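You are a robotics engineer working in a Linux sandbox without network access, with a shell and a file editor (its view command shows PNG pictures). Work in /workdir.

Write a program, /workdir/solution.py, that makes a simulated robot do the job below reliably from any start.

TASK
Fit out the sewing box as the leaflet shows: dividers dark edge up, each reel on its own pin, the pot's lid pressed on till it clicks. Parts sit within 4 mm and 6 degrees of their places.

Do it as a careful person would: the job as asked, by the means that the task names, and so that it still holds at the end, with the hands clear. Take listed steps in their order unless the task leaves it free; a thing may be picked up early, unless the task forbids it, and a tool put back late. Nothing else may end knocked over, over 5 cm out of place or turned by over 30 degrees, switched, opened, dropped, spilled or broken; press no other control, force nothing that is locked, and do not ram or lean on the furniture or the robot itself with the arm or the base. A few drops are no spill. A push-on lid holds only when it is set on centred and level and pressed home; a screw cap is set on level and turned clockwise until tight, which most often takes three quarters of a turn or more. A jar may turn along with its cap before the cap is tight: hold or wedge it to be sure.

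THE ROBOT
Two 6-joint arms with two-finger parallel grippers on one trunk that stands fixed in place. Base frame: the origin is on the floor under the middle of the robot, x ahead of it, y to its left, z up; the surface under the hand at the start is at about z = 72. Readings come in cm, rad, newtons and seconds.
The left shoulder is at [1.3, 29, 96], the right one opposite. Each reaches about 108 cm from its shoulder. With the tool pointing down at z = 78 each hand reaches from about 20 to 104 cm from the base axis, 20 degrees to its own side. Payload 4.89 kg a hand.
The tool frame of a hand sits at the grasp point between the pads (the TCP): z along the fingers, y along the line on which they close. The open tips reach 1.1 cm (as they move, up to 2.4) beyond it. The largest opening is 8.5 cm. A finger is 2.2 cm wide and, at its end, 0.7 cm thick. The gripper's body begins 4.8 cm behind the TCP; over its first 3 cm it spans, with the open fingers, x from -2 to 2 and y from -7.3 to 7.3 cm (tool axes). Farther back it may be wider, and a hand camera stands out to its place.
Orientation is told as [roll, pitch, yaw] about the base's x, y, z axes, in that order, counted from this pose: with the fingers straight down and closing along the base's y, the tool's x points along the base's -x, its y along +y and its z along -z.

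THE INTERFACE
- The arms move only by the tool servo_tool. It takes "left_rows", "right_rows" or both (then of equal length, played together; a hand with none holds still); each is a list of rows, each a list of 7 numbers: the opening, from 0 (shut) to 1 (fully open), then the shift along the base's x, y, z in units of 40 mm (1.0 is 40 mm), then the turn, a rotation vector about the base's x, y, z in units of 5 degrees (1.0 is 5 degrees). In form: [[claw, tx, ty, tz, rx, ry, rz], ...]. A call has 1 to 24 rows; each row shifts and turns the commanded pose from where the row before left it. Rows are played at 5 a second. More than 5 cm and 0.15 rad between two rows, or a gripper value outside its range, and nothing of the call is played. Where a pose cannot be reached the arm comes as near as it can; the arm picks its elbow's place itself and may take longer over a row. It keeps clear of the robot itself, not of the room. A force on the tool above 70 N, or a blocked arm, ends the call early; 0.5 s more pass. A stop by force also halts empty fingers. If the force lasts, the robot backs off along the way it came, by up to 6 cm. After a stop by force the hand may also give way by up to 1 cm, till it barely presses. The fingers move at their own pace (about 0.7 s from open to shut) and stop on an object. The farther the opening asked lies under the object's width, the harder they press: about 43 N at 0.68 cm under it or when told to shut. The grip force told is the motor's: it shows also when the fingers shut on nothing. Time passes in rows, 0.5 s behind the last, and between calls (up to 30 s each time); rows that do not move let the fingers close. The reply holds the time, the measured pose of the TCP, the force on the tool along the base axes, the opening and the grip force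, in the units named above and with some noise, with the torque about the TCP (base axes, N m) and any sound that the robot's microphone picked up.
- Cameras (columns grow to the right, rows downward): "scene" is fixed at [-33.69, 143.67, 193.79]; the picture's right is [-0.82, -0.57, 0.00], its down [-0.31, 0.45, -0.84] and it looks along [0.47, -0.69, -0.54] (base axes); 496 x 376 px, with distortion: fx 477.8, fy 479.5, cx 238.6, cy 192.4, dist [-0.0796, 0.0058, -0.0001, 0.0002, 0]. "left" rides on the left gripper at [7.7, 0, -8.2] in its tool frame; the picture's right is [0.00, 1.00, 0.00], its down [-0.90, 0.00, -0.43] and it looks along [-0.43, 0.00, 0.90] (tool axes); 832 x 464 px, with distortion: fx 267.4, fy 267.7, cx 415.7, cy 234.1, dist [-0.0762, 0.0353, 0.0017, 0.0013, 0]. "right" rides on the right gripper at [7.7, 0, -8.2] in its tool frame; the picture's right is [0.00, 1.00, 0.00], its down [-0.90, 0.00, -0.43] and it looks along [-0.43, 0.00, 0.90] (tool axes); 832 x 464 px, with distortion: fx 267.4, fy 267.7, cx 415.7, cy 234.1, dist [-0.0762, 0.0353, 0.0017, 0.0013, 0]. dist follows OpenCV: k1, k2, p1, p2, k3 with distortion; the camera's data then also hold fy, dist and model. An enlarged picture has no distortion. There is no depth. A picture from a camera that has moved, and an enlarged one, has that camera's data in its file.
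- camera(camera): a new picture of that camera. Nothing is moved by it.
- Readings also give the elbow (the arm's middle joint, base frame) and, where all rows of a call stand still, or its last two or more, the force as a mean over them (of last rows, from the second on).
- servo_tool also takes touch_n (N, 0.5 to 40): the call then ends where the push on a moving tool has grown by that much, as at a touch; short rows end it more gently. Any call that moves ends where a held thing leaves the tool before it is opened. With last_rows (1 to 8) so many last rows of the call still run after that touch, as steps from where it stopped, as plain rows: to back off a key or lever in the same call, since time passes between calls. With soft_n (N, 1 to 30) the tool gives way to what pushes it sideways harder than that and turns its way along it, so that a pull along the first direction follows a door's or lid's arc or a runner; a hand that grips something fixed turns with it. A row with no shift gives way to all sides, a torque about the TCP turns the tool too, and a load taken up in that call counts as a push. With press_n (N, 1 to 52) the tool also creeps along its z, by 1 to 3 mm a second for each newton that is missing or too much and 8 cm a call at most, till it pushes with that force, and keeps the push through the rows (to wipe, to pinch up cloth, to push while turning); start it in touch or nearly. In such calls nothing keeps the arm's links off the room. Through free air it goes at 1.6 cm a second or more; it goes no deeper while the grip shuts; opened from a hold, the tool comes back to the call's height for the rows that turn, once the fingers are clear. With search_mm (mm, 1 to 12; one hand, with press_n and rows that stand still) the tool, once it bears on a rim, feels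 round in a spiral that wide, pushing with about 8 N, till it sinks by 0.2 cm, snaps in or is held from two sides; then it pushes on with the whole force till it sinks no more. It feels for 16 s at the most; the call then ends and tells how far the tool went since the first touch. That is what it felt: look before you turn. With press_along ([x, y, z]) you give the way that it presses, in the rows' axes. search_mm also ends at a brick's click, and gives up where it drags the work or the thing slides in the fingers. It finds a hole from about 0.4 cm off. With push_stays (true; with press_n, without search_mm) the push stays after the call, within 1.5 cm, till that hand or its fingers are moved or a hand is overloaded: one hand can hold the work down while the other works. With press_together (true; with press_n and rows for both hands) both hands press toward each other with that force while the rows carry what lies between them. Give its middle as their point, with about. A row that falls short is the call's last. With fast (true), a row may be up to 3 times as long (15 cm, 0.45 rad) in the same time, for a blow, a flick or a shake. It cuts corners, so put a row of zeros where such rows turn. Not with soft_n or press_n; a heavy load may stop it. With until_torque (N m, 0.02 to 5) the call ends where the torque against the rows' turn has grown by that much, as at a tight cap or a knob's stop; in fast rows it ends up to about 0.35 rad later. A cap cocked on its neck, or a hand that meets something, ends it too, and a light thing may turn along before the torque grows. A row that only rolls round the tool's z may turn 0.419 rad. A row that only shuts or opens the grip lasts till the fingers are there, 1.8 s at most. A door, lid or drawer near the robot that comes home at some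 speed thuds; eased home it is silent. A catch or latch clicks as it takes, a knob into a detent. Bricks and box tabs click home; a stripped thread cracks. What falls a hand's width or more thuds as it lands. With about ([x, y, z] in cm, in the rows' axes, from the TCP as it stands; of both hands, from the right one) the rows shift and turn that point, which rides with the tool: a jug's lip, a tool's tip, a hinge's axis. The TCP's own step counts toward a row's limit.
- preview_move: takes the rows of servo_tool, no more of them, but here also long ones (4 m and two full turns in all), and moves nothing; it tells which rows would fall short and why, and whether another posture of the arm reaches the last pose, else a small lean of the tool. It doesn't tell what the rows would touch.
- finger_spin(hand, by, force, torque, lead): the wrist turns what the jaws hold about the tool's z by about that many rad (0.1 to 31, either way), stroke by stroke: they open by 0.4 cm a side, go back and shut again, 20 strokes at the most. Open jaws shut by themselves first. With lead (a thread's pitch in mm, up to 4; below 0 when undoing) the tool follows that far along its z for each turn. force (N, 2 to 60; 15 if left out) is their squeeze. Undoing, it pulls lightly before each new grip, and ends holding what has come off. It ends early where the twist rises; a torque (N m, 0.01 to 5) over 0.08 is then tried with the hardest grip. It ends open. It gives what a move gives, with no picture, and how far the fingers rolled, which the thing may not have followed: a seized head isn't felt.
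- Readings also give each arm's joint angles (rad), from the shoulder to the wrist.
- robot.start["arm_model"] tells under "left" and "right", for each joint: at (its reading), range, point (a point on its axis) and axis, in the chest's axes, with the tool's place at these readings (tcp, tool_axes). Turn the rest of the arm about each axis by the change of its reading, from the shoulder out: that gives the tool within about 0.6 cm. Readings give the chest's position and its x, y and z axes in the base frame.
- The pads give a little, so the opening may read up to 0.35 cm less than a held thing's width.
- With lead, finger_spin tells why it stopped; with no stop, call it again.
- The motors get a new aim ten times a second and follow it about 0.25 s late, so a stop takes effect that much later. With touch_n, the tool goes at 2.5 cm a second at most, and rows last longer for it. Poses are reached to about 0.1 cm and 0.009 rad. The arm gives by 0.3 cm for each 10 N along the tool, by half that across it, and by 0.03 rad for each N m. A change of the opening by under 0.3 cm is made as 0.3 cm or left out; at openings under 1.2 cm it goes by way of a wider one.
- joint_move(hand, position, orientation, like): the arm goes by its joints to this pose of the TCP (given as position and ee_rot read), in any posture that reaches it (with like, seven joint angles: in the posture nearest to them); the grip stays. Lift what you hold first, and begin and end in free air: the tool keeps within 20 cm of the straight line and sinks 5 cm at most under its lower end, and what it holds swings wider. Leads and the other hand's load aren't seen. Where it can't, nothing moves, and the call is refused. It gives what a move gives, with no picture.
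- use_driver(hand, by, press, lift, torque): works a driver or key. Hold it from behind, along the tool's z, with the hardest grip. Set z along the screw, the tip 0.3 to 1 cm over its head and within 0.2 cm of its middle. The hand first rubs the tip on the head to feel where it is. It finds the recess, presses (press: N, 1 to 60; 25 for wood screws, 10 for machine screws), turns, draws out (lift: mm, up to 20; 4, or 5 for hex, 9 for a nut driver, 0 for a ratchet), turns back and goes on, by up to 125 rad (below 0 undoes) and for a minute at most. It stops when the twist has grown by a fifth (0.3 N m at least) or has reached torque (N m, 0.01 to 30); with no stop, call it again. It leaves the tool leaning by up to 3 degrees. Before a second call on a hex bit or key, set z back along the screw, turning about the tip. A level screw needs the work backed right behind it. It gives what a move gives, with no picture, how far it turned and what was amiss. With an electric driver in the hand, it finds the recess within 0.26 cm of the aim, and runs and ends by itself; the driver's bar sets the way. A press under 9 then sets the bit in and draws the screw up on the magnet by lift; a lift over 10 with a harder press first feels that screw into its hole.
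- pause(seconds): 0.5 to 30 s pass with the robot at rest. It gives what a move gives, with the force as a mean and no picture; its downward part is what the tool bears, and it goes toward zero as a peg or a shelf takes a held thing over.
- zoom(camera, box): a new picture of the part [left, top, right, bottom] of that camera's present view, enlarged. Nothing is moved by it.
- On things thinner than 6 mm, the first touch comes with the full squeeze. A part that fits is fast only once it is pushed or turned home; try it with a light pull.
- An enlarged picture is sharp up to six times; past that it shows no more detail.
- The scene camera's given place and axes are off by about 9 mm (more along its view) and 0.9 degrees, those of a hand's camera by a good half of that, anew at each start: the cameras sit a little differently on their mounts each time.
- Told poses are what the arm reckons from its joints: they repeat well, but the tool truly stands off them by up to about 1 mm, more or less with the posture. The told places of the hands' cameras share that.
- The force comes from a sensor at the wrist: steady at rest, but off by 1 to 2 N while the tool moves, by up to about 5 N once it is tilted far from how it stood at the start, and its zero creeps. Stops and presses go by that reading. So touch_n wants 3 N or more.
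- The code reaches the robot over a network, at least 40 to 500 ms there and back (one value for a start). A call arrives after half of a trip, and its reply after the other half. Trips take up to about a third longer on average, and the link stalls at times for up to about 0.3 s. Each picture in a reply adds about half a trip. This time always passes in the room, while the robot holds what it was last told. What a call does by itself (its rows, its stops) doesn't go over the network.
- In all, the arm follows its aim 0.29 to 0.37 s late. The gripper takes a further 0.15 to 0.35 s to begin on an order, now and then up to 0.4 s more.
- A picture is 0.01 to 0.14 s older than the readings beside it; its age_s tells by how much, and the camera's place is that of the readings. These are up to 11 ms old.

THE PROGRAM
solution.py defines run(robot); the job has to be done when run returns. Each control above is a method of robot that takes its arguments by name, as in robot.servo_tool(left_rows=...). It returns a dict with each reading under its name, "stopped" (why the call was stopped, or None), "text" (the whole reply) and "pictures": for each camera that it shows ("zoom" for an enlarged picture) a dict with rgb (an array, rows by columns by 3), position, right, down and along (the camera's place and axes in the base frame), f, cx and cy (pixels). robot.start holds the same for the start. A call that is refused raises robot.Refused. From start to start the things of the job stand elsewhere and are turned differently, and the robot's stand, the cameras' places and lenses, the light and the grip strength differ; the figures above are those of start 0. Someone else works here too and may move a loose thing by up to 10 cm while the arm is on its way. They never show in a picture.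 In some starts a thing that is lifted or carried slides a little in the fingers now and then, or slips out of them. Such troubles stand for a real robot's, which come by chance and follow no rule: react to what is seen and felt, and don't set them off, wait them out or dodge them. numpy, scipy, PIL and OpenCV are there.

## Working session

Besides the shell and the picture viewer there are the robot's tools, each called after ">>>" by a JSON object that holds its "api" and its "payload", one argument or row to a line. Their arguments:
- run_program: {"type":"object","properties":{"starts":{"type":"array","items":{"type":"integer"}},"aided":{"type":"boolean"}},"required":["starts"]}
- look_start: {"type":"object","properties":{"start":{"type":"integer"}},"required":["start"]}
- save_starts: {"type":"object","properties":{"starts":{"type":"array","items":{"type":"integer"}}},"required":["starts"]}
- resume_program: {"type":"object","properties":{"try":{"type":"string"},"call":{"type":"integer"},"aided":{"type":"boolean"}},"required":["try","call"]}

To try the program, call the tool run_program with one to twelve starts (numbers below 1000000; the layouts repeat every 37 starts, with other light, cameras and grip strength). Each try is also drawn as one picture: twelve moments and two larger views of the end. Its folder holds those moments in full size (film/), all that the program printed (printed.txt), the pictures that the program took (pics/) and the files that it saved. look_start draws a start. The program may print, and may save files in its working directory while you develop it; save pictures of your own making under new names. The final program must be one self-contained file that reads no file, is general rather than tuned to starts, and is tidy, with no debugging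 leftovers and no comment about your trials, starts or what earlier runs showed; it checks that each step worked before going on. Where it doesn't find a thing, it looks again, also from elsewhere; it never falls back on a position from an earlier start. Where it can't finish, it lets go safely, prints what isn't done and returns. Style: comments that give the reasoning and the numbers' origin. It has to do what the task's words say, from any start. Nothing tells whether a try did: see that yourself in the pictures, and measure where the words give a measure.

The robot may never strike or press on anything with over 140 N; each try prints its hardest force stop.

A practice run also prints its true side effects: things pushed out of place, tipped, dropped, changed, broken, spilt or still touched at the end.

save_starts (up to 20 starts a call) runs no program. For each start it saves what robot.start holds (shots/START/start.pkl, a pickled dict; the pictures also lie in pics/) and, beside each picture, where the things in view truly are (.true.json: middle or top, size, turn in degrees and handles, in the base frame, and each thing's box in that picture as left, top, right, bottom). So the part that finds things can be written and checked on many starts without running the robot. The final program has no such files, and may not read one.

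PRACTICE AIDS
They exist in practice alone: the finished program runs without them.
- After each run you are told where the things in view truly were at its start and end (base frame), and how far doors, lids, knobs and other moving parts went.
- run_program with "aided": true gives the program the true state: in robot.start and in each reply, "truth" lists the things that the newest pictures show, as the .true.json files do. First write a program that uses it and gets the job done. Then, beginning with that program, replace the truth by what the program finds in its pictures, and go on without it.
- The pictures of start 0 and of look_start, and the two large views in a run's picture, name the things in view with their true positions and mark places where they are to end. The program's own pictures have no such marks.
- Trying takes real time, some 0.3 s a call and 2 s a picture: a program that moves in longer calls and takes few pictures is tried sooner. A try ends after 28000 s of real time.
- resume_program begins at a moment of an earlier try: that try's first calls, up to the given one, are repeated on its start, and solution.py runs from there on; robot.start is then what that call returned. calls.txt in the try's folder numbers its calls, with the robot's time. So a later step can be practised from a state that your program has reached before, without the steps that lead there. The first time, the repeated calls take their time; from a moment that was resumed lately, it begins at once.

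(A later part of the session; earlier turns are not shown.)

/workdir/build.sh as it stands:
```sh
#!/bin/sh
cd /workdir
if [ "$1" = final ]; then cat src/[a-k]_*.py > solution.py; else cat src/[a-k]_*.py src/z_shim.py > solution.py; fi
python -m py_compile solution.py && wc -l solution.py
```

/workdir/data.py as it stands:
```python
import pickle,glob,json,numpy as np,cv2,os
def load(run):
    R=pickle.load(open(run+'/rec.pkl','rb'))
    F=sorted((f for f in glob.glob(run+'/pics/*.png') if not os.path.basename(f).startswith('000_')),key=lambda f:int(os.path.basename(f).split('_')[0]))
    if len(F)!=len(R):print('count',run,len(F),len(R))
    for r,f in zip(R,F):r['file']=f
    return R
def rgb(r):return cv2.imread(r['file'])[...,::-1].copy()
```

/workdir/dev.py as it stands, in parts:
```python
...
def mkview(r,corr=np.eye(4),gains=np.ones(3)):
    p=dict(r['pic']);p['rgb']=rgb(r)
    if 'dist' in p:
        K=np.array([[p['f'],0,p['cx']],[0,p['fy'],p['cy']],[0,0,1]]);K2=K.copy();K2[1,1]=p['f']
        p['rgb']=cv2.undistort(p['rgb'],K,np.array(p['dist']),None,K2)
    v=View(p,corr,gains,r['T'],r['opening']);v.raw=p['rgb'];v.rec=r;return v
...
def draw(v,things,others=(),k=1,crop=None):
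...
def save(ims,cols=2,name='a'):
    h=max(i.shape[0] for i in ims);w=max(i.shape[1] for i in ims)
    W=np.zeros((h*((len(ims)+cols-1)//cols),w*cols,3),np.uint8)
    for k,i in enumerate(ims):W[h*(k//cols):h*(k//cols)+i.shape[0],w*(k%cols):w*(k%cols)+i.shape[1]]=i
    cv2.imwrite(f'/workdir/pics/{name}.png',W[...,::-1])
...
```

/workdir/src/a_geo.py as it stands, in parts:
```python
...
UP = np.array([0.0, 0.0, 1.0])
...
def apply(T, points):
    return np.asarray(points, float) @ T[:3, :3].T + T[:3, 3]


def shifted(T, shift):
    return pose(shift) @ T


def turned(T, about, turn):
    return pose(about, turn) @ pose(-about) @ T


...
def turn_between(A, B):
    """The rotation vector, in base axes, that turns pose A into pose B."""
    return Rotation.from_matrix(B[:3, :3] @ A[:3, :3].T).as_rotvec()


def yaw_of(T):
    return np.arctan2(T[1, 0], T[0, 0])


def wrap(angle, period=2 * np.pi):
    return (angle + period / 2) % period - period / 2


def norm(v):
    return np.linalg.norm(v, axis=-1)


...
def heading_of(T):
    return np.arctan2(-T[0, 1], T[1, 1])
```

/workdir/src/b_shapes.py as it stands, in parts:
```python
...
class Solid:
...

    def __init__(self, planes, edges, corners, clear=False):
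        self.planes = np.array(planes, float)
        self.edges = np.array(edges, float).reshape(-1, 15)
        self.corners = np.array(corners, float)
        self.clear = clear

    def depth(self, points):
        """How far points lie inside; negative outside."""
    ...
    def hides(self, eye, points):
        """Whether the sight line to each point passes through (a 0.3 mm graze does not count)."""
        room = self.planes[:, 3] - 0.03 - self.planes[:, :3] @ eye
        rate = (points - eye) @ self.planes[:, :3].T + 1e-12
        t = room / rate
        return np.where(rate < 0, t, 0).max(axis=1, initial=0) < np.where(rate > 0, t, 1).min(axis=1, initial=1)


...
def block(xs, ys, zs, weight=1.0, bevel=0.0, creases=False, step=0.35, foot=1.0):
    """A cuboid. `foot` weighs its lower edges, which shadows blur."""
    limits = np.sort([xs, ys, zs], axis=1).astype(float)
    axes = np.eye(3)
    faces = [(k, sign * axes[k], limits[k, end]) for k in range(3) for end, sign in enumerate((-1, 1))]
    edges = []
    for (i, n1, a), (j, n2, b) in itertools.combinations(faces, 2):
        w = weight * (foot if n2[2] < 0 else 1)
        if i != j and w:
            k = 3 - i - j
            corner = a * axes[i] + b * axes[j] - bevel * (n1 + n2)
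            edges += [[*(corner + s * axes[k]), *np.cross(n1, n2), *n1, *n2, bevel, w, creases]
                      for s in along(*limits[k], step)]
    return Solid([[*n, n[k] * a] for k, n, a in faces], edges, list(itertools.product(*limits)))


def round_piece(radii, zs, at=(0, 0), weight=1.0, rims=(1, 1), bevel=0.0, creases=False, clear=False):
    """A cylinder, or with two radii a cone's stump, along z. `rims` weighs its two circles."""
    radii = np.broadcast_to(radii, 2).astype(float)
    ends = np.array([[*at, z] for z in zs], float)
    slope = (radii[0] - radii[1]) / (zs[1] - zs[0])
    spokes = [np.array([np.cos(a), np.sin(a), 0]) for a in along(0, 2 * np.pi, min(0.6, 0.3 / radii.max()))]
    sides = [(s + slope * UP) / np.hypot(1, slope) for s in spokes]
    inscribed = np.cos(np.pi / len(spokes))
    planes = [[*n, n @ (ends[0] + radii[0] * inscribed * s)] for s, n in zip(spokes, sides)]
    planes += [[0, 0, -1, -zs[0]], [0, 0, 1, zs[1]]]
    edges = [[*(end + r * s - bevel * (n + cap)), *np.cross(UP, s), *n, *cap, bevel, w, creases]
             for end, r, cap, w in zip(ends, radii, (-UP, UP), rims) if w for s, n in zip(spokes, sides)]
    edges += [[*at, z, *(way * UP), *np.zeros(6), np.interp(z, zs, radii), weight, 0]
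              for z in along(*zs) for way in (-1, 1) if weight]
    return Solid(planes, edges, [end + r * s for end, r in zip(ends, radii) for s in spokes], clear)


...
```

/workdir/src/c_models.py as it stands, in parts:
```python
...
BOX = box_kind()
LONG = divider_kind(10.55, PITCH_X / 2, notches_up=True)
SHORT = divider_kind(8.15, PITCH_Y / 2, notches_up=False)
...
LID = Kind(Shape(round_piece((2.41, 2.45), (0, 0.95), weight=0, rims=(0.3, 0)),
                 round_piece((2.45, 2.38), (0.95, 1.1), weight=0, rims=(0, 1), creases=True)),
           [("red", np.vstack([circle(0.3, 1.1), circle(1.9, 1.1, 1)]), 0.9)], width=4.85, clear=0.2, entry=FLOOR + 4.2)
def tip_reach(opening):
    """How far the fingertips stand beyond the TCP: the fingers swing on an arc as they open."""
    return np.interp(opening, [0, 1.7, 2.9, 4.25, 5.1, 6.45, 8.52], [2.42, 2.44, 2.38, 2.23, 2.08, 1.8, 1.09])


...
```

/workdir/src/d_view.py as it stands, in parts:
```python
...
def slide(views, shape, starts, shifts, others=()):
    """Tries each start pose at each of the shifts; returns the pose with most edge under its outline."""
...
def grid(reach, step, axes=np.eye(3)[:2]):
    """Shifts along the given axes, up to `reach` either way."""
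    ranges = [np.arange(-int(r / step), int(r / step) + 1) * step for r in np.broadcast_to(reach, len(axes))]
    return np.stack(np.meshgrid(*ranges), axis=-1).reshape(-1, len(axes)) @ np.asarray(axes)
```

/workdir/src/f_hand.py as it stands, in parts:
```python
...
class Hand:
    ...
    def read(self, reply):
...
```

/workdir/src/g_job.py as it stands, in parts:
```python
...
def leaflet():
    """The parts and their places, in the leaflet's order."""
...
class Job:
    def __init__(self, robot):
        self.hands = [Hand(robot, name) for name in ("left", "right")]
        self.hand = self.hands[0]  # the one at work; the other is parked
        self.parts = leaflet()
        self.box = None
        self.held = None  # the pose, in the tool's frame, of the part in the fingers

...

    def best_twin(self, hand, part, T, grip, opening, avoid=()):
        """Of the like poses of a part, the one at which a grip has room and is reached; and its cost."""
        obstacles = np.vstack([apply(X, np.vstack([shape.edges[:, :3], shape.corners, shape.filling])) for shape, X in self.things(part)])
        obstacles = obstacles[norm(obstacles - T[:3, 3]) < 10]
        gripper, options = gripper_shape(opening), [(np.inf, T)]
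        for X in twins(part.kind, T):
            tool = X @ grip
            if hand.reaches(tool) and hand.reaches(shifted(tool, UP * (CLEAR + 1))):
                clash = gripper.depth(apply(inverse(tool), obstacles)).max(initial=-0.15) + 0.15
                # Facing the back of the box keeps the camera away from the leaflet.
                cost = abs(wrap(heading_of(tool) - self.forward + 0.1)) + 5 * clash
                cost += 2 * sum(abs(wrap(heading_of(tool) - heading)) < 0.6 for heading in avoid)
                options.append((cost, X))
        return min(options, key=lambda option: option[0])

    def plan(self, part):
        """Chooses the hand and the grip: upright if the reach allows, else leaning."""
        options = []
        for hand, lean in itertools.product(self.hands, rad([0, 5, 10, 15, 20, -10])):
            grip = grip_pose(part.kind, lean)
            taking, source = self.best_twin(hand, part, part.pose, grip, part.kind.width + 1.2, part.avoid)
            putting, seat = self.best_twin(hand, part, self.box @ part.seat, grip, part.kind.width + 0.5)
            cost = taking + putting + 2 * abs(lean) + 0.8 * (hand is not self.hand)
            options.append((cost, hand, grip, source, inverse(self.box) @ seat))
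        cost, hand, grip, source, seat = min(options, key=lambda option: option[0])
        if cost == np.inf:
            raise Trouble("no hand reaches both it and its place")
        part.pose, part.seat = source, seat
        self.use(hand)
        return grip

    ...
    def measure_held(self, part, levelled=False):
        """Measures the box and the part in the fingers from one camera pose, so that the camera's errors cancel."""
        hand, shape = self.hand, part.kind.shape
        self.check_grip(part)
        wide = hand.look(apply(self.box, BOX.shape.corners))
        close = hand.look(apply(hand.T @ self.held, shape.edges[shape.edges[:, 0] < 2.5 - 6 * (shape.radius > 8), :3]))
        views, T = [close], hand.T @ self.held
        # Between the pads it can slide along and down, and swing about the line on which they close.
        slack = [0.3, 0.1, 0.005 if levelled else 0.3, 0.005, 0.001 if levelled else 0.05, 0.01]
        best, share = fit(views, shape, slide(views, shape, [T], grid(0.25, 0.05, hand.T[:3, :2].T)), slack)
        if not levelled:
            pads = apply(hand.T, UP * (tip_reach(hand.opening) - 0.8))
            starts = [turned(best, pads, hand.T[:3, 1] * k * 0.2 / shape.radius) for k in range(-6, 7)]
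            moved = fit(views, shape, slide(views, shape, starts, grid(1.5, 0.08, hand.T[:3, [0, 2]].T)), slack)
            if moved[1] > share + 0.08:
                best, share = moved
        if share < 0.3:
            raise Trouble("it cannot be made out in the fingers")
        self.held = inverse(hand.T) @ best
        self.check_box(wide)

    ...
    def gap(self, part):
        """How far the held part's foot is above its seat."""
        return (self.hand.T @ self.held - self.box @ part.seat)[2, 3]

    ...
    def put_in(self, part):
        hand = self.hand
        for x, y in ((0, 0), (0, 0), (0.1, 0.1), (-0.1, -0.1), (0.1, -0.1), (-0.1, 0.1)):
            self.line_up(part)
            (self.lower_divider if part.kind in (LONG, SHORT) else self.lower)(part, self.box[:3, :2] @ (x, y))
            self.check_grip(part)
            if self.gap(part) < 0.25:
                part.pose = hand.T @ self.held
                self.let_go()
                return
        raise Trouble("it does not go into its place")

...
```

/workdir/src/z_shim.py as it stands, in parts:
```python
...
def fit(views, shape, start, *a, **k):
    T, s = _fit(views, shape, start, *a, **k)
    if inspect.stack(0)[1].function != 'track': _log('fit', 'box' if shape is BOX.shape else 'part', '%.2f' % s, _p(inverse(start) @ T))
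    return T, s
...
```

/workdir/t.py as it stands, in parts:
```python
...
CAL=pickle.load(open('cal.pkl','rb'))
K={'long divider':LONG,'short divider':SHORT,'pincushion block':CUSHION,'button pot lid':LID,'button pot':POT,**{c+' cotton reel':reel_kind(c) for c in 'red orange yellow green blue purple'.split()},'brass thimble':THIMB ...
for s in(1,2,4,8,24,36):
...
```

```bash
cd /workdir; cat > lg.sh <<'E'
#!/bin/sh
# lg.sh run from to
sed -n "/$2/,/$3/p" /workdir/runs/$1/log.txt | sed -E 's/ +/ /g; s/\[ /[/g; s/ \]/]/g; s/-?0\. /0 /g; s/-?0\.\]/0]/g; s/([[ -])0\./\1./g; s/\{.force.: ([0-9]+), .pace.: [0-9.]+\}/f\1/; s/^ [0-9]+ //'
E
chmod +x lg.sh; ./lg.sh 009_start0 find_box "fit_part front"; ./lg.sh 009_start0 "fit_part button pot" cpu
```

```text
c0 find_box
c3 look 0 find_box
c3 locate box
c6 look 1 find_box
c6 locate box .90[67.7 -9.8 71.8] .75[67.8 -9.7 71.8]
c6 fit_part back long divider
c6 survey
c6 calibrate
c9 look 2 calibrate
c9 locate box .87[68. -10.2 72.2] .69[68. -10.2 72.2]
c9 fit box .86 [0 -.01 .02][-.2 -.3 0]
c11 look 3 calibrate
c11 locate box .90[68. -9.9 72.1] .69[68. -9.9 72.1]
c11 fit box .90 [0 0 0][0 0 0]
c13 look 4 calibrate
c13 locate box .87[68.1 -9.9 72.] .70[68.1 -9.9 72.]
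c13 fit box .87 [0 0 0][-.2 .1 0]
c15 look 5 calibrate
c15 locate box .84[68. -9.8 72.] .66[68. -9.8 72.]
c15 fit box .84 [0 0 0][-.1 0 0]
c17 look 6 calibrate
c17 locate box .89[68. -9.8 72.] .70[68. -9.8 72.]
c17 fit box .88 [0 -.01 0][-.2 -.1 0]
c17 calibrated left [.08 -.18 .25][-.2 .6 0] box [68.04 -9.8 71.98][0 0 -87.4] [1. 1.03 1.07]
c19 look 7 survey
c21 look 8 survey
c21 locate back long divider .92[66.8 16.5 72.5] .68[75.6 16.5 72.5] .65[75.6 16.5 72.5] .61[71.2 14.1 72.5]
c21 locate left short divider .98[62.4 16.5 72.5] .96[71.3 16.5 72.4] .77[66.8 19.6 72.5] .69[66.8 14.1 72.5]
c21 take back long divider
c21 plan left [-1.55 0 3.53][180 0 180]
c23 look 9 recheck
c23 track part .95 [0 -.02 .06][0 -.1 -.1]
c25 settle F[.6 .2 .2] M[-.02 .1 .01] op 1.76 z 9.89
c26 feel False f5 F[.5 .2 -.2] M[-.02 .08 .01] op 1.76 z 4.06
c27 look 10 recheck
c27 track part .89 [.03 0 .04][0 0 0]
c28 jaws (-.09999999999999998,) F[.6 .3 .2] M[-.03 .09 .02] op .48 [-26.35 -2.73 -.48][0 .1 -2.7]
c29 line_up back long divider
c31 feel False f5 F[.6 .7 -.1] M[-.09 .08 .01] op .48 [.04 .06 4.27][.2 0 .4]
c32 look 11 measure_held
c33 look 12 measure_held
c33 fit part .96 [.02 0 .09][0 -1.1 .1]
c33 fit part .97 [.02 0 .06][0 -.6 0]
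c33 track box .86 [-.06 -.02 0][0 -.1 0]
c33 fit box .85 [0 0 0][0 0 0]
c33 held [-1.52 .03 3.48][-179.7 .8 179.9] F[.6 .7 -.1] M[-.09 .08 .01] op .48 [.13 .01 4.35][.3 -1.2 .5]
c33 lower_divider back long divider
c34 feel False {} F[.4 .4 -.2] M[-.06 .06 .01] op .48 [0 -1.05 3.31][-.5 .2 0]
c35 feel True f10 F[.8 .5 -.5] M[-.07 .13 .01] op .48 [.02 -1.05 2.87][-.3 -.4 0]
c37 look 13 measure_held
c38 look 14 measure_held
c38 fit part .94 [-.01 -.03 0][.1 0 0]
c38 track box .86 [.04 0 -.01][0 -.1 0]
c38 fit box .86 [0 0 0][0 0 0]
c38 held [-1.51 .05 3.55][-179.4 .4 179.9] F[.5 .2 -.8] M[-.02 .07 0] op .48 [-.02 -.04 3.66][-.2 .3 -.1]
c39 feel False {} F[.6 -.1 -.4] M[.02 .09 0] op .48 [.05 .03 3.42][.1 -1.1 -.1]
c40 settle F[.4 0 -.3] M[0 .07 .01] op .48 [.1 .03 3.39][.2 -1.7 -.1]
c41 feel False f4 F[.7 .2 -.2] M[0 .11 0] op .48 [.24 .01 2.75][.1 -1.7 -.1]
c42 feel False f8 F[.5 -3.2 1.] M[.08 0 0] op .48 [-.15 0 2.19][.1 -1.5 .2]
c43 feel False f6 F[1.2 -.9 .6] M[-.03 0 .13] op .48 [-.21 .05 1.58][.1 0 0]
c44 feel False f9 F[-1.3 1.2 6.5] M[-.21 .04 .16] op .48 [-.22 .04 0][.1 0 0]
c45 jaws (1.03,) F[.4 0 -.2] M[.01 .06 .01] op 1.00 z 4.55
c46 check_seat back long divider
c47 jaws (8.52,) F[.6 .2 -.8] M[-.02 .09 .01] op 8.48 z 10.59
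c48 look 15 check_seat
c48 track box .88 [-.11 0 .03][0 -.1 .2]
c48 fit box .88 [0 0 0][0 0 0]
c48 fit part .98 [-.09 .01 .15][.4 -.3 -.2]
c48 fit_part front long divider
c289 fit_part button pot
c289 take button pot
c289 plan right [0 0 5.17][180 0 180]
c291 look 81 recheck
c291 track part .00 [.2 -.95 0][0 0 0]
c291 ! TROUBLE it is no longer where it was
c291 recover button pot
c292 jaws (8.35,) F[-.7 .8 -.3] M[-.11 -.09 .01] op 8.32 z 9.98
c293 survey
c295 look 82 survey
c297 look 83 survey
c297 locate button pot .89[66.4 -32. 72.7]
c297 locate thimble .93[62.4 -46.3 72.4]
c297 locate lid .95[69.4 -43.8 72.5]
c297 take button pot
c297 plan right [0 0 5.17][180 0 180]
c299 look 84 recheck
c299 track part .86 [.13 .14 .08][0 0 0]
c300 settle F[-.5 -.2 -.9] M[.02 -.08 0] op 5.53 z 9.97
c301 feel False f5 F[-.5 .3 -.1] M[-.05 -.07 .01] op 5.53 z 5.71
c302 look 85 recheck
c302 track part .83 [-.08 -.05 .07][0 0 0]
c303 jaws (3.6999999999999997,) F[-.4 .4 0] M[-.04 -.06 .02] op 4.28 [3. -22.23 -.49][0 0 .1]
c304 line_up button pot
c306 feel False f5 F[-.4 .6 -.5] M[-.08 -.05 .02] op 4.28 [.05 0 4.29][.1 0 .1]
c307 look 86 measure_held
c308 look 87 measure_held
c308 fit part .85 [-.05 -.01 .05][-.1 .1 0]
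c308 fit part .82 [.01 0 0][0 -.4 0]
c308 track box .38 [.03 .04 -.01][.1 0 0]
c308 fit box .87 [0 0 0][.1 0 0]
c308 held [.12 .03 5.13][180 -.4 179.8] F[-.4 .6 -.5] M[-.08 -.05 .02] op 4.28 [-.01 .02 4.33][0 0 0]
c308 lower button pot
c309 feel False {} F[-.3 .4 -.3] M[-.05 -.05 .01] op 4.28 [0 .06 3.09][.1 .1 .1]
c313 settle F[-.8 .4 -.7] M[-.05 -.11 .02] op 4.28 [-.01 .05 3.16][.1 .1 .1]
c314 feel False f4 F[-.8 .8 -.4] M[-.1 -.13 .02] op 4.28 [.02 .08 2.42][.1 .1 .1]
c315 feel True f5 F[-.3 .2 .7] M[-.03 -.07 .03] op 4.28 [.01 .05 .07][.1 .1 .1]
c316 jaws (4.83,) F[-.5 .4 .4] M[-.04 -.06 .02] op 4.80 z 6.22
c317 check_seat button pot
c318 jaws (8.52,) F[.2 .2 -.6] M[-.01 .03 0] op 8.48 z 11.04
c319 look 88 check_seat
c319 track box .42 [-.04 .02 -.01][.1 0 0]
c319 fit box .92 [0 0 0][.1 0 0]
c319 fit part .82 [.03 0 .08][-.1 -.5 0]
c319 fit_part thimble
c319 take thimble
c319 plan right [0 0 2.94][180 0 180]
c321 look 89 recheck
c321 track part .93 [-.02 -.02 -.01][0 0 0]
c322 settle F[-.7 -.5 -.3] M[.08 -.09 .02] op 3.00 z 9.99
c323 feel False f5 F[-.2 .6 .1] M[-.08 -.04 .02] op 3.00 z 3.36
c324 look 90 recheck
c324 track part 1.00 [.01 .03 -.02][0 0 0]
c325 jaws (1.2000000000000002,) F[-.4 .9 -.1] M[-.12 -.06 .02] op 1.79 [-1.69 -29.51 -2.87][0 0 .1]
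c326 line_up thimble
c328 feel False f5 F[-.9 1.1 -.3] M[-.15 -.13 .01] op 1.79 [.04 -.02 3.51][.1 0 .1]
c329 look 91 measure_held
c330 look 92 measure_held
c330 fit part .91 [.07 -.02 -.1][0 .7 0]
c330 fit part .91 [.01 0 -.01][0 .1 0]
c330 track box .24 [.03 .03 .01][0 0 .1]
c330 fit box .97 [0 0 .01][0 0 0]
c330 held [-.01 .04 2.93][180 -.7 179.7] F[-.9 1.1 -.3] M[-.15 -.13 .01] op 1.79 [.03 -.01 3.39][.1 .7 0]
c330 lower thimble
c331 feel False {} F[-.5 -.4 -.3] M[.07 -.08 .01] op 1.79 [-.01 -.06 2.37][0 0 .1]
c337 settle F[-.7 .6 0] M[-.08 -.1 .01] op 1.79 [-.04 .04 2.27][0 -.1 0]
c338 feel False f4 F[.2 -.3 -.4] M[.05 .02 .01] op 1.79 [0 .06 1.51][0 0 .1]
c339 feel True f5 F[-.3 .4 1.] M[-.05 -.05 .01] op 1.79 [0 .05 -.05][0 0 .1]
c340 jaws (2.34,) F[-.9 .3 .5] M[-.04 -.12 .01] op 2.27 z 6.31
c341 check_seat thimble
c342 jaws (8.52,) F[.3 .1 -.3] M[-.02 .04 0] op 8.52 z 10.99
c343 look 93 check_seat
c343 track box .23 [.01 -.02 -.01][.1 -.1 0]
c343 fit box .94 [0 0 0][0 0 0]
c343 fit part .93 [.03 .03 -.02][.1 -.3 0]
c343 fit_part lid
c343 take lid
c343 plan right [0 0 2.32][180 0 180]
c345 look 94 recheck
c345 track part .96 [.04 .05 -.01][0 0 0]
c346 settle F[-.1 -.2 0] M[.05 -.02 .01] op 6.04 z 10.03
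c347 feel False f5 F[-.3 .1 -.5] M[-.02 -.05 .02] op 6.04 z 2.73
c348 look 95 recheck
c348 track part 1.00 [0 .01 0][0 0 0]
c349 jaws (4.25,) F[-.5 .6 2.] M[-.06 -.11 .03] op 4.84 [21.76 -26.93 -3.87][0 0 30.1]
c350 line_up lid
c352 feel False f5 F[-.7 .4 -.3] M[-.07 -.11 .02] op 4.84 [0 .03 2.21][-.2 -.1 -.4]
c353 look 96 measure_held
c354 look 97 measure_held
c354 fit part .99 [.1 -.01 -.14][-.1 -.3 0]
c354 fit part .99 [0 0 0][0 0 0]
c354 track box .90 [-.02 -.02 -.01][.1 0 0]
c354 fit box .90 [0 0 0][0 0 0]
c354 held [.06 .03 2.37][180 .2 179.9] F[-.7 .4 -.3] M[-.07 -.11 .02] op 4.84 [0 .05 2.06][-.4 -.4 -.4]
c354 lower lid
c355 feel False {} F[-.4 .3 -.1] M[-.03 -.05 .02] op 4.84 [.07 .02 1.15][-.1 .1 .1]
c361 settle F[-.5 0 -.6] M[.01 -.07 -.01] op 4.84 [.07 .03 1.14][-.1 .1 .1]
c362 feel False f4 F[-.8 .4 -.1] M[-.05 -.11 .02] op 4.84 [.01 -.04 .29][-.1 .1 .1]
c363 feel True f5 F[-.9 .4 1.6] M[-.04 -.14 0] op 4.84 [.09 .07 .06][-.1 0 .1]
c364 jaws (5.39,) F[-.6 .3 .5] M[-.04 -.09 .01] op 5.36 z 6.88
c365 check_seat lid
c366 jaws (8.52,) F[.3 .6 -.7] M[-.07 .04 0] op 8.52 z 10.94
c367 look 98 check_seat
c367 track box .52 [.01 .02 .01][.1 0 0]
c367 fit box .93 [0 0 0][0 0 0]
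c367 fit part .99 [.02 .06 .07][0 -.1 0]
c367 press_lid lid
c368 jaws (1.5,) F[0 .5 -.6] M[-.07 -.01 .01] op 1.44 z 10.95
c370 feel True f4 F[0 .6 .5] M[-.1 .02 0] op 1.44 z 8.21
c372 ! heard: snap
c373 feel False {'force': 40} F[-2.3 -.3 15.5] M[-.06 -.06 .01] op 1.44 z 8.03
c374 jaws (1.99,) F[-1.1 .3 2.5] M[-.03 -.1 .01] op 1.96 z 8.09
c377 look 99 work
c377 cpu 63.007064981999996
```

```bash
cd /workdir && ./lg.sh 009_start3 "fit_part orange" "line_up"; ./lg.sh 009_start3 "fit_part pincu" "fit_part button" | grep -v -e look -e "track box"
```

```text
c174 fit_part orange reel
c174 take orange reel
c174 plan right [0 0 4.78][180 0 180]
c176 look 48 recheck
c176 track part .07 [.31 -.47 0][0 0 0]
c176 ! TROUBLE it is no longer where it was
c176 recover orange reel
c177 jaws (6.99,) F[.9 -.2 -.2] M[.03 .13 .01] op 7.03 z 10.02
c178 survey
c180 look 49 survey
c182 look 50 survey
c182 locate orange reel .95[44.2 -65.1 72.4]
c182 locate green reel .77[47.5 -66.9 72.5] .74[47.6 -66.9 72.3] .39[47.8 -67.1 71.5]
c182 locate blue reel .88[38.9 -66.4 72.4]
c182 locate purple reel .84[43.5 -71. 72.3]
c182 locate pincushion .90[36.8 -58.7 72.5]
c182 locate button pot .79[30.4 -65. 72.6]
c182 locate lid .95[32.2 -72.8 72.4]
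c182 take orange reel
c182 plan right [0 0 4.78][180 0 180]
c184 look 51 recheck
c184 track part 1.00 [-.04 .04 .08][0 0 0]
c185 settle F[.7 -.3 .6] M[.04 .1 -.01] op 4.13 z 10.06
c186 feel False f5 F[.5 -.1 .5] M[.02 .06 .02] op 4.13 z 5.29
c187 look 52 recheck
c187 track part .99 [-.02 -.02 .06][0 0 0]
c188 jaws (2.3,) F[.6 -.2 .6] M[.02 .07 .01] op 2.90 [-.89 -19.84 -.46][-.1 0 0]
c189 line_up orange reel
c289 fit_part pincushion
c289 take pincushion
c289 plan right [0 0 4.8][180 0 180]
c291 track part .96 [.06 .04 -.03][0 0 .1]
c293 settle F[.1 -.4 .6] M[.07 .03 0] op 7.38 z 10.04
c294 feel False f5 F[0 -.5 1.] M[.07 .01 .01] op 7.38 z 5.31
c295 track part .61 [.01 -.02 -.01][0 0 -.2]
c296 jaws (5.6000000000000005,) F[.1 -.6 1.1] M[.09 -.01 .01] op 6.19 [.28 -27.51 -.51][-.1 -.1 -.3]
c297 line_up pincushion
c299 feel False f5 F[.2 -.1 .3] M[0 .02 .03] op 6.19 [-.06 0 4.25][-.5 0 -.3]
c301 fit part .87 [.03 0 .01][0 -.9 0]
c301 fit part .87 [0 0 .01][0 0 0]
c301 fit box .94 [0 0 0][0 0 0]
c301 held [.15 .01 4.81][-180 .9 180] F[.2 -.1 .3] M[0 .02 .03] op 6.19 [-.26 .06 4.31][-.4 -.9 -.3]
c301 lower pincushion
c302 feel False {} F[.2 -.2 3.6] M[-.08 .12 .01] op 6.19 [.06 0 3.21][0 -.2 .2]
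c303 settle F[.3 -.1 3.1] M[-.09 .11 .02] op 6.19 [.05 0 3.21][0 -.2 .2]
c304 feel True f4 F[.4 .2 1.4] M[-.01 .02 .01] op 6.19 [.07 .02 3.17][.2 -.1 .2]
c304 line_up pincushion
c306 feel False f5 F[.4 .3 .5] M[-.03 .06 .02] op 6.19 [-.01 .09 4.3][.3 -.2 .1]
c308 fit part .87 [.06 0 .03][0 -1.1 0]
c308 fit part .86 [0 0 .01][0 -.1 0]
c308 fit box .94 [0 0 0][0 0 0]
c308 held [.09 .01 4.78][-180 2. 180] F[.4 .3 .5] M[-.03 .06 .02] op 6.19 [0 .09 4.34][.3 -1.3 .2]
c308 lower pincushion
c309 feel False {} F[0 0 -.1] M[.01 0 .01] op 6.19 [-.03 -.04 3.19][0 .1 -.3]
c315 settle F[.1 -.3 -.2] M[.06 0 0] op 6.19 [-.05 0 3.19][0 .1 .2]
c316 feel False f4 F[.3 .2 -.2] M[-.01 .03 .02] op 6.19 [-.07 .01 2.37][0 .1 .2]
c317 feel True f5 F[.7 .1 1.1] M[0 .04 .02] op 6.19 [-.06 -.02 .43][0 .1 .2]
c317 line_up pincushion
c319 feel False f5 F[.9 .2 0] M[-.02 .12 .02] op 6.19 [-.05 -.02 4.28][-.2 .1 .2]
c321 fit part .87 [.01 .01 -.02][0 0 -.1]
c321 fit part .87 [0 0 0][0 0 0]
c321 fit box .94 [0 0 0][0 0 0]
c321 held [.09 .02 4.79][-180 2. -180] F[.9 .2 0] M[-.02 .12 .02] op 6.19 [-.08 -.03 4.25][-.1 .2 .2]
c321 lower pincushion
c322 feel False {} F[.6 -.4 .3] M[.04 .11 .01] op 6.19 [.14 -.16 3.19][.2 -.2 .1]
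c325 settle F[1.6 .2 3.2] M[-.01 -.11 .04] op 6.19 [.12 -.05 3.16][0 -.1 .2]
c326 feel True f4 F[.2 -.2 .4] M[.04 .04 .02] op 6.19 [.07 -.07 3.09][-.1 -.2 .2]
c326 line_up pincushion
c328 feel False f5 F[.2 -.3 -.5] M[.05 .04 .02] op 6.19 [.01 -.06 4.35][0 -.1 0]
c330 fit part .82 [.04 -.01 .05][0 -1.6 0]
c330 fit part .82 [0 0 .01][0 -.1 0]
c330 fit box .95 [0 0 0][0 0 0]
c330 held [0 .01 4.74][-180 3.6 -180] F[.2 -.3 -.5] M[.05 .04 .02] op 6.19 [.1 -.01 4.4][.1 -1.7 .1]
c330 lower pincushion
c331 feel False {} F[.1 -.3 .2] M[-.02 .03 .01] op 6.19 [-.05 .13 3.16][-.2 -.2 0]
c336 settle F[-.7 -2. .2] M[-.02 .12 -.04] op 6.19 [-.15 .11 3.1][-.2 .1 0]
c337 feel False f4 F[-.9 -1.8 .3] M[-.01 .13 -.04] op 6.19 [-.1 .11 2.33][-.2 .2 0]
c338 feel True f5 F[.4 -.1 .6] M[.04 .02 .01] op 6.19 [-.16 .13 .45][0 .1 .1]
c338 line_up pincushion
c340 feel False f5 F[.7 .1 .3] M[0 .09 .02] op 6.19 [-.06 -.03 4.22][-.2 -.3 0]
c342 fit part .78 [.01 0 .01][0 -.2 0]
c342 fit part .78 [0 0 0][0 0 0]
c342 fit box .94 [0 0 0][0 0 0]
c342 held [-.01 .01 4.73][-180 3.8 180] F[.7 .1 .3] M[0 .09 .02] op 6.19 [-.04 -.03 4.24][-.2 -.4 .1]
c342 lower pincushion
c343 feel False {} F[.4 -.3 -.2] M[.05 .05 .01] op 6.19 [-.04 -.04 3.22][0 0 0]
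c344 settle F[.3 .1 -.4] M[.01 .05 .01] op 6.19 [-.12 -.1 3.1][0 0 0]
c345 feel False f4 F[-.1 .4 -.3] M[-.05 -.03 .02] op 6.19 [-.13 -.11 2.27][0 0 0]
c346 feel True f5 F[.6 .2 .7] M[0 .03 .03] op 6.19 [-.1 -.11 .42][0 0 0]
c346 line_up pincushion
c348 feel False f5 F[.6 0 0] M[.02 .07 .03] op 6.19 [.08 -.05 4.24][0 0 0]
c350 fit part .78 [0 0 .01][0 -.1 0]
c350 fit part .78 [0 0 0][0 0 0]
c350 fit box .94 [0 0 0][0 0 0]
c350 held [-.01 .01 4.72][-180 3.8 -180] F[.6 0 0] M[.02 .07 .03] op 6.19 [.05 -.02 4.25][.1 0 .1]
c350 lower pincushion
c351 feel False {} F[.8 .1 .6] M[.01 .1 .03] op 6.19 [.11 .04 3.23][0 -.1 0]
c355 settle F[-1.8 .2 7.3] M[-.13 .01 -.01] op 6.19 [.12 .11 3.22][-.1 -.3 0]
c356 feel True f4 F[.6 .1 .4] M[0 .04 .01] op 6.19 [.06 .12 3.12][0 0 .1]
c356 recover pincushion
c363 settle F[.3 .1 0] M[.01 .05 .01] op 6.19 [.22 -27.43 6.96][0 .2 -.4]
c365 feel True {'pace': .3} F[.8 -.1 -.3] M[.01 .1 .02] op 6.19 [.33 -27.46 -.11][.2 -.4 .1]
c366 jaws (6.74,) F[.4 .2 .3] M[-.01 .06 .01] op 6.72 z 5.62
c367 take pincushion
c367 plan right [0 0 4.8][180 0 180]
c369 track part .96 [.27 .04 -.02][0 0 .3]
c372 settle F[.4 0 .2] M[.03 .08 0] op 7.46 z 10.06
c373 feel False f5 F[.6 -.1 .6] M[.03 .08 .02] op 7.46 z 5.17
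c374 track part .65 [-.04 .03 .01][0 0 .1]
c375 jaws (5.6000000000000005,) F[.5 .1 .7] M[.02 .1 .01] op 6.19 [.48 -27.44 -.48][0 0 .2]
c376 line_up pincushion
c378 feel False f5 F[.7 .3 0] M[-.04 .1 .01] op 6.19 [-.04 -.02 4.28][-.2 0 -.4]
c380 fit part .89 [-.03 .02 .12][0 -.3 -.1]
c380 fit part .86 [.07 0 -.13][0 0 0]
c380 fit box .94 [0 0 0][0 0 0]
c380 held [.05 -.04 4.56][-179.9 .6 -180] F[.7 .3 0] M[-.04 .1 .01] op 6.19 [-.07 -.02 4.4][-.1 -.3 -.4]
c380 lower pincushion
c381 feel False {} F[.5 .3 0] M[-.03 .09 0] op 6.19 [.05 -.03 3.15][-.2 -.3 .1]
c381 settle F[.5 .3 0] M[-.03 .09 0] op 6.19 [.05 -.03 3.15][-.2 -.3 .1]
c382 feel False f4 F[.9 .4 -.2] M[-.05 .12 .02] op 6.19 [.12 -.01 2.35][-.2 -.4 .1]
c383 feel True f5 F[.8 .3 .6] M[-.03 .05 .01] op 6.19 [.06 .03 .16][.1 0 .1]
c384 jaws (6.74,) F[.6 -.2 .4] M[.04 .08 .01] op 6.72 z 5.72
c385 check_seat pincushion
c386 jaws (8.52,) F[.7 .2 .1] M[-.02 .09 0] op 8.50 z 11.03
c387 fit box .91 [0 0 0][0 0 0]
c387 fit part .95 [.11 .06 -.05][0 .1 .1]
c387 fit_part button pot
```

```bash
cd /workdir && cat >> dev.py <<'E'
PARTS={p.name:p for p in leaflet()}
def rv(r):return mkview(r,r['corr'],r['gains'])
TN={'pincushion':'pincushion block','thimble':'brass thimble','lid':'button pot lid'}
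def tname(n):return TN.get(n,n.split(' ',1)[1] if 'divider' in n else n.replace('reel','cotton reel'))
def scene(r,but=None):
    th=[(BOX.shape,r['box'])] if r['box'] is not None else []
    for n,(seat,X,F) in r['parts'].items():
        sh=PARTS[n].kind.shape
        if n==but:continue
        if n==r['part'] and r['held'] is not None:th.append((sh,r['T']@r['held']))
        elif F is not None:th.append((sh,r['box']@F))
        elif X is not None:th.append((sh,X))
    return th
def label(im,t):im=im.copy();cv2.putText(im,str(t),(3,16),0,.55,(0,0,0),3);cv2.putText(im,str(t),(3,16),0,.55,(255,255,255),1);return im
E
cat > show.py <<'E'
from dev import *
R=load('runs/'+sys.argv[1]);ims=[]
for a in sys.argv[2:]:
    r=R[int(a.rstrip('r'))];v=rv(r);ims.append(label(v.raw[::-1,::-1] if a[-1]=='r' else draw(v,scene(r)),f"{a} {r['tag']} {r['part']}"))
save(ims)
E
cat > t2.py <<'E'
from dev import *
R=load('runs/009_start3');ims=[]
for i,r in enumerate(R):
    if r['part']=='pincushion':
        t=[t for t in r['truth'] if 'pincu' in t['name']][0]
        print(i,r['tag'],t['centre'],t['foot_top_z'],t['tilt'],r['held'] is not None and apply(r['T']@r['held'],(0,0,2.8)))
E
python t2.py; python show.py 009_start3 80 82
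```

```text
76 recheck [36.8, -58.8, 75.3] [72.5, 78.1] 0 False
77 recheck [36.8, -58.8, 75.3] [72.5, 78.1] 0 False
78 measure_held [56.0, -38.9, 79.7] [76.9, 82.6] 0 [ 56.001 -38.92   80.054]
79 measure_held [56.0, -38.9, 79.7] [76.9, 82.6] 0 [ 56.002 -38.92   80.064]
80 measure_held [56.2, -39.1, 79.7] [76.9, 82.6] 0 [ 56.054 -38.917  80.061]
81 measure_held [56.2, -39.1, 79.7] [76.9, 82.6] 0 [ 56.053 -38.917  80.071]
82 measure_held [56.1, -39.2, 79.7] [76.8, 82.5] 1 [ 56.007 -38.987  80.06 ]
83 measure_held [56.1, -39.2, 79.7] [76.8, 82.5] 1 [ 56.003 -38.986  80.048]
84 measure_held [56.2, -39.2, 79.8] [77.0, 82.6] 1 [ 56.063 -39.039  80.106]
85 measure_held [56.2, -39.2, 79.8] [77.0, 82.6] 1 [ 56.062 -39.039  80.106]
86 measure_held [56.1, -39.2, 79.6] [76.8, 82.4] 0 [ 55.994 -38.971  79.978]
87 measure_held [56.1, -39.2, 79.6] [76.8, 82.5] 0 [ 55.994 -38.971  79.988]
88 measure_held [56.2, -39.2, 79.6] [76.8, 82.5] 1 [ 56.084 -39.082  79.987]
89 measure_held [56.2, -39.2, 79.6] [76.8, 82.5] 1 [ 56.083 -39.082  79.995]
90 recheck [37.1, -58.9, 75.3] [72.5, 78.1] 0 False
91 recheck [37.1, -58.9, 75.3] [72.5, 78.1] 0 False
92 measure_held [56.1, -39.0, 80.1] [77.3, 82.9] 0 [ 56.008 -38.98   80.013]
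93 measure_held [56.1, -39.0, 80.1] [77.3, 82.9] 0 [ 56.019 -38.99   80.024]
94 check_seat [56.2, -39.1, 75.8] [73.0, 78.6] 0 False
```

View /workdir/pics/a.png

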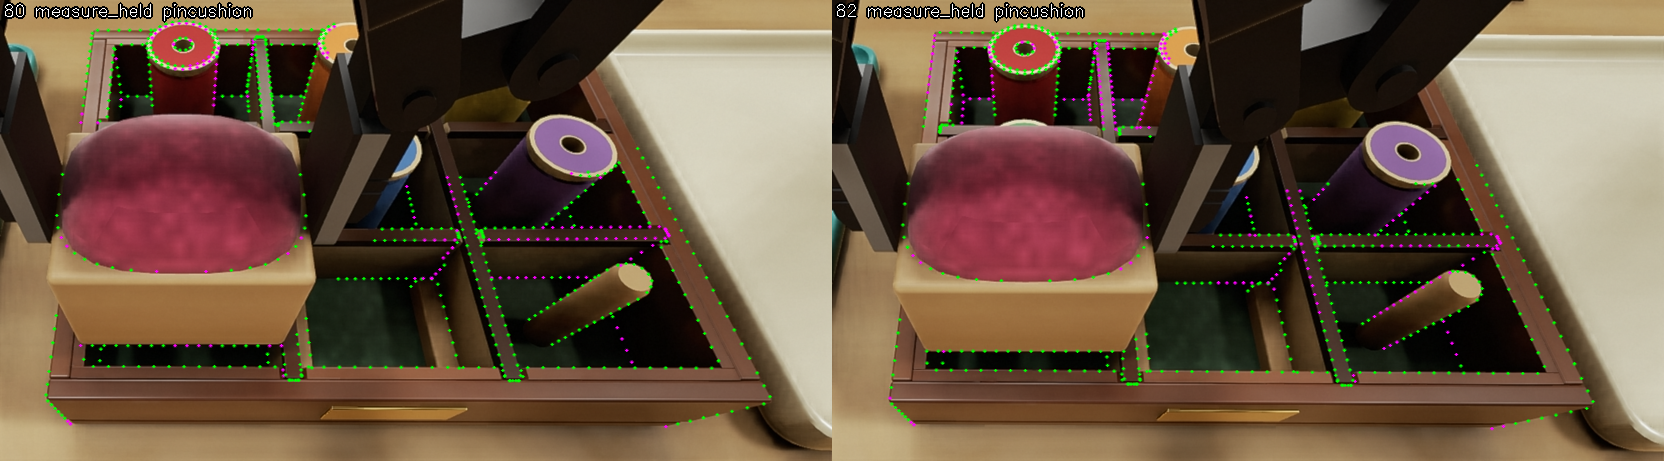

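```bash
cd /workdir && python - <<'E'
s=open('src/b_shapes.py').read()
s=s.replace("def __init__(self, planes, edges, corners, clear=False):","def __init__(self, planes, edges, corners, clear=False, bevel=0.0):")
s=s.replace("        self.clear = clear\n","        self.clear = clear\n        self.graze = 0.03 + 0.3 * bevel  # a sight line may cut this deep into the sharp-edged hull\n")
s=s.replace(" (a 0.3 mm graze does not count)","").replace("self.planes[:, 3] - 0.03 -","self.planes[:, 3] - self.graze -")
s=s.replace("list(itertools.product(*limits)))","list(itertools.product(*limits)), bevel=bevel)")
s=s.replace("rims=(1, 1), bevel=0.0, creases","rims=(1, 1), creases").replace("*(end + r * s - bevel * (n + cap)), *np.cross(UP, s), *n, *cap, bevel, w","*(end + r * s), *np.cross(UP, s), *n, *cap, 0, w")
open('src/b_shapes.py','w').write(s)
s=open('src/g_job.py').read()
a=s.index("        views, T = [close]");b=s.index("        if share < 0.3:\n")
s=s[:a]+"        best, share = fit_held(close, part.kind, hand.T @ self.held, levelled)\n"+s[b:]
s=s.replace("if self.gap(part) < 0.25:","if self.gap(part) < (0.25 if part.kind in (LONG, SHORT) else 0.35 if part.kind is LID else 0.6):")
s=s.replace("def best_twin(self, hand, part, T, grip, opening, avoid=()):","def best_twin(self, hand, part, T, grip, opening, heading, avoid=()):")
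s=s.replace('''                # Facing the back of the box keeps the camera away from the leaflet.
                cost = abs(wrap(heading_of(tool) - self.forward + 0.1)) + 5 * clash
                cost += 2 * sum(abs(wrap(heading_of(tool) - heading)) < 0.6 for heading in avoid)''','''                cost = abs(wrap(heading_of(tool) - heading)) + 5 * clash
                cost += 2 * sum(abs(wrap(heading_of(tool) - failed)) < 0.6 for failed in avoid)''')
s=s.replace('''            taking, source = self.best_twin(hand, part, part.pose, grip, part.kind.width + 1.2, part.avoid)
            putting, seat = self.best_twin(hand, part, self.box @ part.seat, grip, part.kind.width + 0.5)
''','''            # Facing the back of the box keeps the camera away from the leaflet.
            putting, seat = self.best_twin(hand, part, self.box @ part.seat, grip, part.kind.width + 0.5, self.forward - 0.1)
            taking, source = self.best_twin(hand, part, part.pose, grip, part.kind.width + 1.2, yaw_of(seat), part.avoid)
''')
open('src/g_job.py','w').write(s)
s=open('src/e_find.py').read()
s+='''

def fit_held(view, kind, T, levelled):
    """Measures a part in the fingers. It can slide along the pads, and swing about the line on which they close."""
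    shape, (x, y, z) = kind.shape, view.tool[:3, :3].T
    slack = [0.3, 0.1, 0.005 if levelled else 0.3, 0.003, 0.001 if levelled else 0.003, 0.01]
    best, share = fit([view], shape, slide([view], shape, [T], grid(0.25, 0.05, [x, y])), slack)
    if not levelled:
        T = shifted(T, y * (y @ (best - T)[:3, 3]))
        pads = apply(view.tool, UP * (tip_reach(kind.width) - 0.8))
        # The more it would have had to move, the better the match has to be.
        for swings, gain in (([0], 0.03), (range(-7, 8), 0.08)):
            starts = [turned(T, pads, y * k * 0.2 / shape.radius) for k in swings]
            moved = fit([view], shape, slide([view], shape, starts, grid(1.5, 0.07, [x, z])), slack)
            if moved[1] > share + gain:
                best, share = moved
    return best, share
'''
open('src/e_find.py','w').write(s)
E
cat > held.py <<'E'
from dev import *
O={}
for run in sys.argv[1:]:
    R=load(run);prev=None
    for i,r in enumerate(R):
        if r['tag']=='measure_held' and R[i-1]['tag']=='measure_held' and R[i-2]['tag']=='recheck':
            k=PARTS[r['part']].kind;v=rv(r);T=r['T']@r['held']
            X,s=fit_held(v,k,T,False);c=apply(T,k.shape.middle)
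            t=min([t for t in r['truth'] if t['name']==tname(r['part'])],key=lambda t:norm(t['centre']-c),default=None)
            if t is None:continue
            e=(t['centre']-c+UP*(r['table']-72))@T[:3,:3];d=(apply(X,k.shape.middle)-c)@T[:3,:3]
            X2,s2=fit_held(v,k,shifted(T,UP*.45),False);d2=(apply(X2,k.shape.middle)-c)@T[:3,:3]
            O.setdefault(tname(r['part']).split()[0 if 'div' in r['part'] else -1],[]).append([s,*d,np.degrees(turn_between(T,X)@T[:3,1]),*e,t['tilt'],*(d2-d)[[0,2]],i,int(run.split('start')[1])])
np.set_printoptions(precision=2)
for k,o in O.items():
    o=np.array(o);odd=(abs(o[:,5:8]).max(1)>.2)|(abs(o[:,1:4]).max(1)>.2)|(abs(o[:,9:11]).max(1)>.1)|(o[:,8]>1)|(abs(o[:,4])>1)|(o[:,0]<.65)
    print(k,len(o),'mean',o[~odd,:5].mean(0),'sd',o[~odd,:5].std(0))
    for q in o[odd]:print('   ',int(q[-1]),int(q[-2]),q[:1],q[1:5],'true',q[5:9],'re',q[9:11])
E
python held.py runs/009*; ./build.sh
```

```text
long 4 mean [ 0.98 -0.01 -0.   -0.   -0.01] sd [0.02 0.01 0.01 0.03 0.  ]
    0 12 [0.94] [-0.01 -0.05 -0.   -0.01] true [-0.02 -0.06  0.03  0.  ] re [-0.12  0.18]
short 4 mean [nan nan nan nan nan] sd [nan nan nan nan nan]
    0 26 [1.] [0.02 0.02 0.21 0.01] true [-0.02 -0.01  0.07  0.  ] re [0.01 0.15]
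    0 33 [1.] [-0.08  0.01  0.2   0.01] true [-0.04 -0.04  0.03  0.  ] re [0.01 0.16]
    3 26 [0.96] [-0.26 -0.03  0.24  0.01] true [ 0.11 -0.1  -0.02  0.  ] re [0.28 0.19]
    3 33 [1.] [0.02 0.02 0.24 0.01] true [ 0.04 -0.05 -0.04  0.  ] re [0.01 0.17]
reel 12 mean [ 0.96 -0.02  0.02  0.07 -0.08] sd [0.03 0.01 0.03 0.02 0.02]
block 3 mean [ 0.92  0.04  0.03 -0.03  0.03] sd [0. 0. 0. 0. 0.]
    0 79 [0.96] [ 0.03  0.01 -0.08 -0.02] true [-0.08  0.03  0.02  0.  ] re [-0.08  0.19]
    3 79 [0.92] [-0.02  0.05 -0.41 -0.01] true [-0.02  0.02 -0.41  0.  ] re [-0.1   0.23]
pot 2 mean [ 0.81 -0.01  0.03  0.06  0.  ] sd [0.03 0.01 0.01 0.01 0.  ]
thimble 2 mean [ 0.9   0.01  0.02 -0.04  0.02] sd [0.01 0.01 0.05 0.03 0.  ]
lid 2 mean [ 0.99 -0.    0.05 -0.   -0.01] sd [0. 0. 0. 0. 0.]
    0 97 [0.99] [-0.01  0.04 -0.12 -0.03] true [-0.14  0.01 -0.1   1.  ] re [-0.54  0.66]
1295 solution.py/workdir/held.py:17: RuntimeWarning: Mean of empty slice.
  print(k,len(o),'mean',o[~odd,:5].mean(0),'sd',o[~odd,:5].std(0))
numpy/_core/_methods.py:136: RuntimeWarning: invalid value encountered in divide
  ret = um.true_divide(
numpy/_core/_methods.py:222: RuntimeWarning: Degrees of freedom <= 0 for slice
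  ret = _var(a, axis=axis, dtype=dtype, out=out, ddof=ddof,
numpy/_core/_methods.py:180: RuntimeWarning: invalid value encountered in divide
  arrmean = um.true_divide(arrmean, div, out=arrmean,
numpy/_core/_methods.py:211: RuntimeWarning: invalid value encountered in divide
  ret = um.true_divide(
```

```bash
cd /workdir && python show.py 009_start3 26r 28 12r 14
```

```text
(no output)
```

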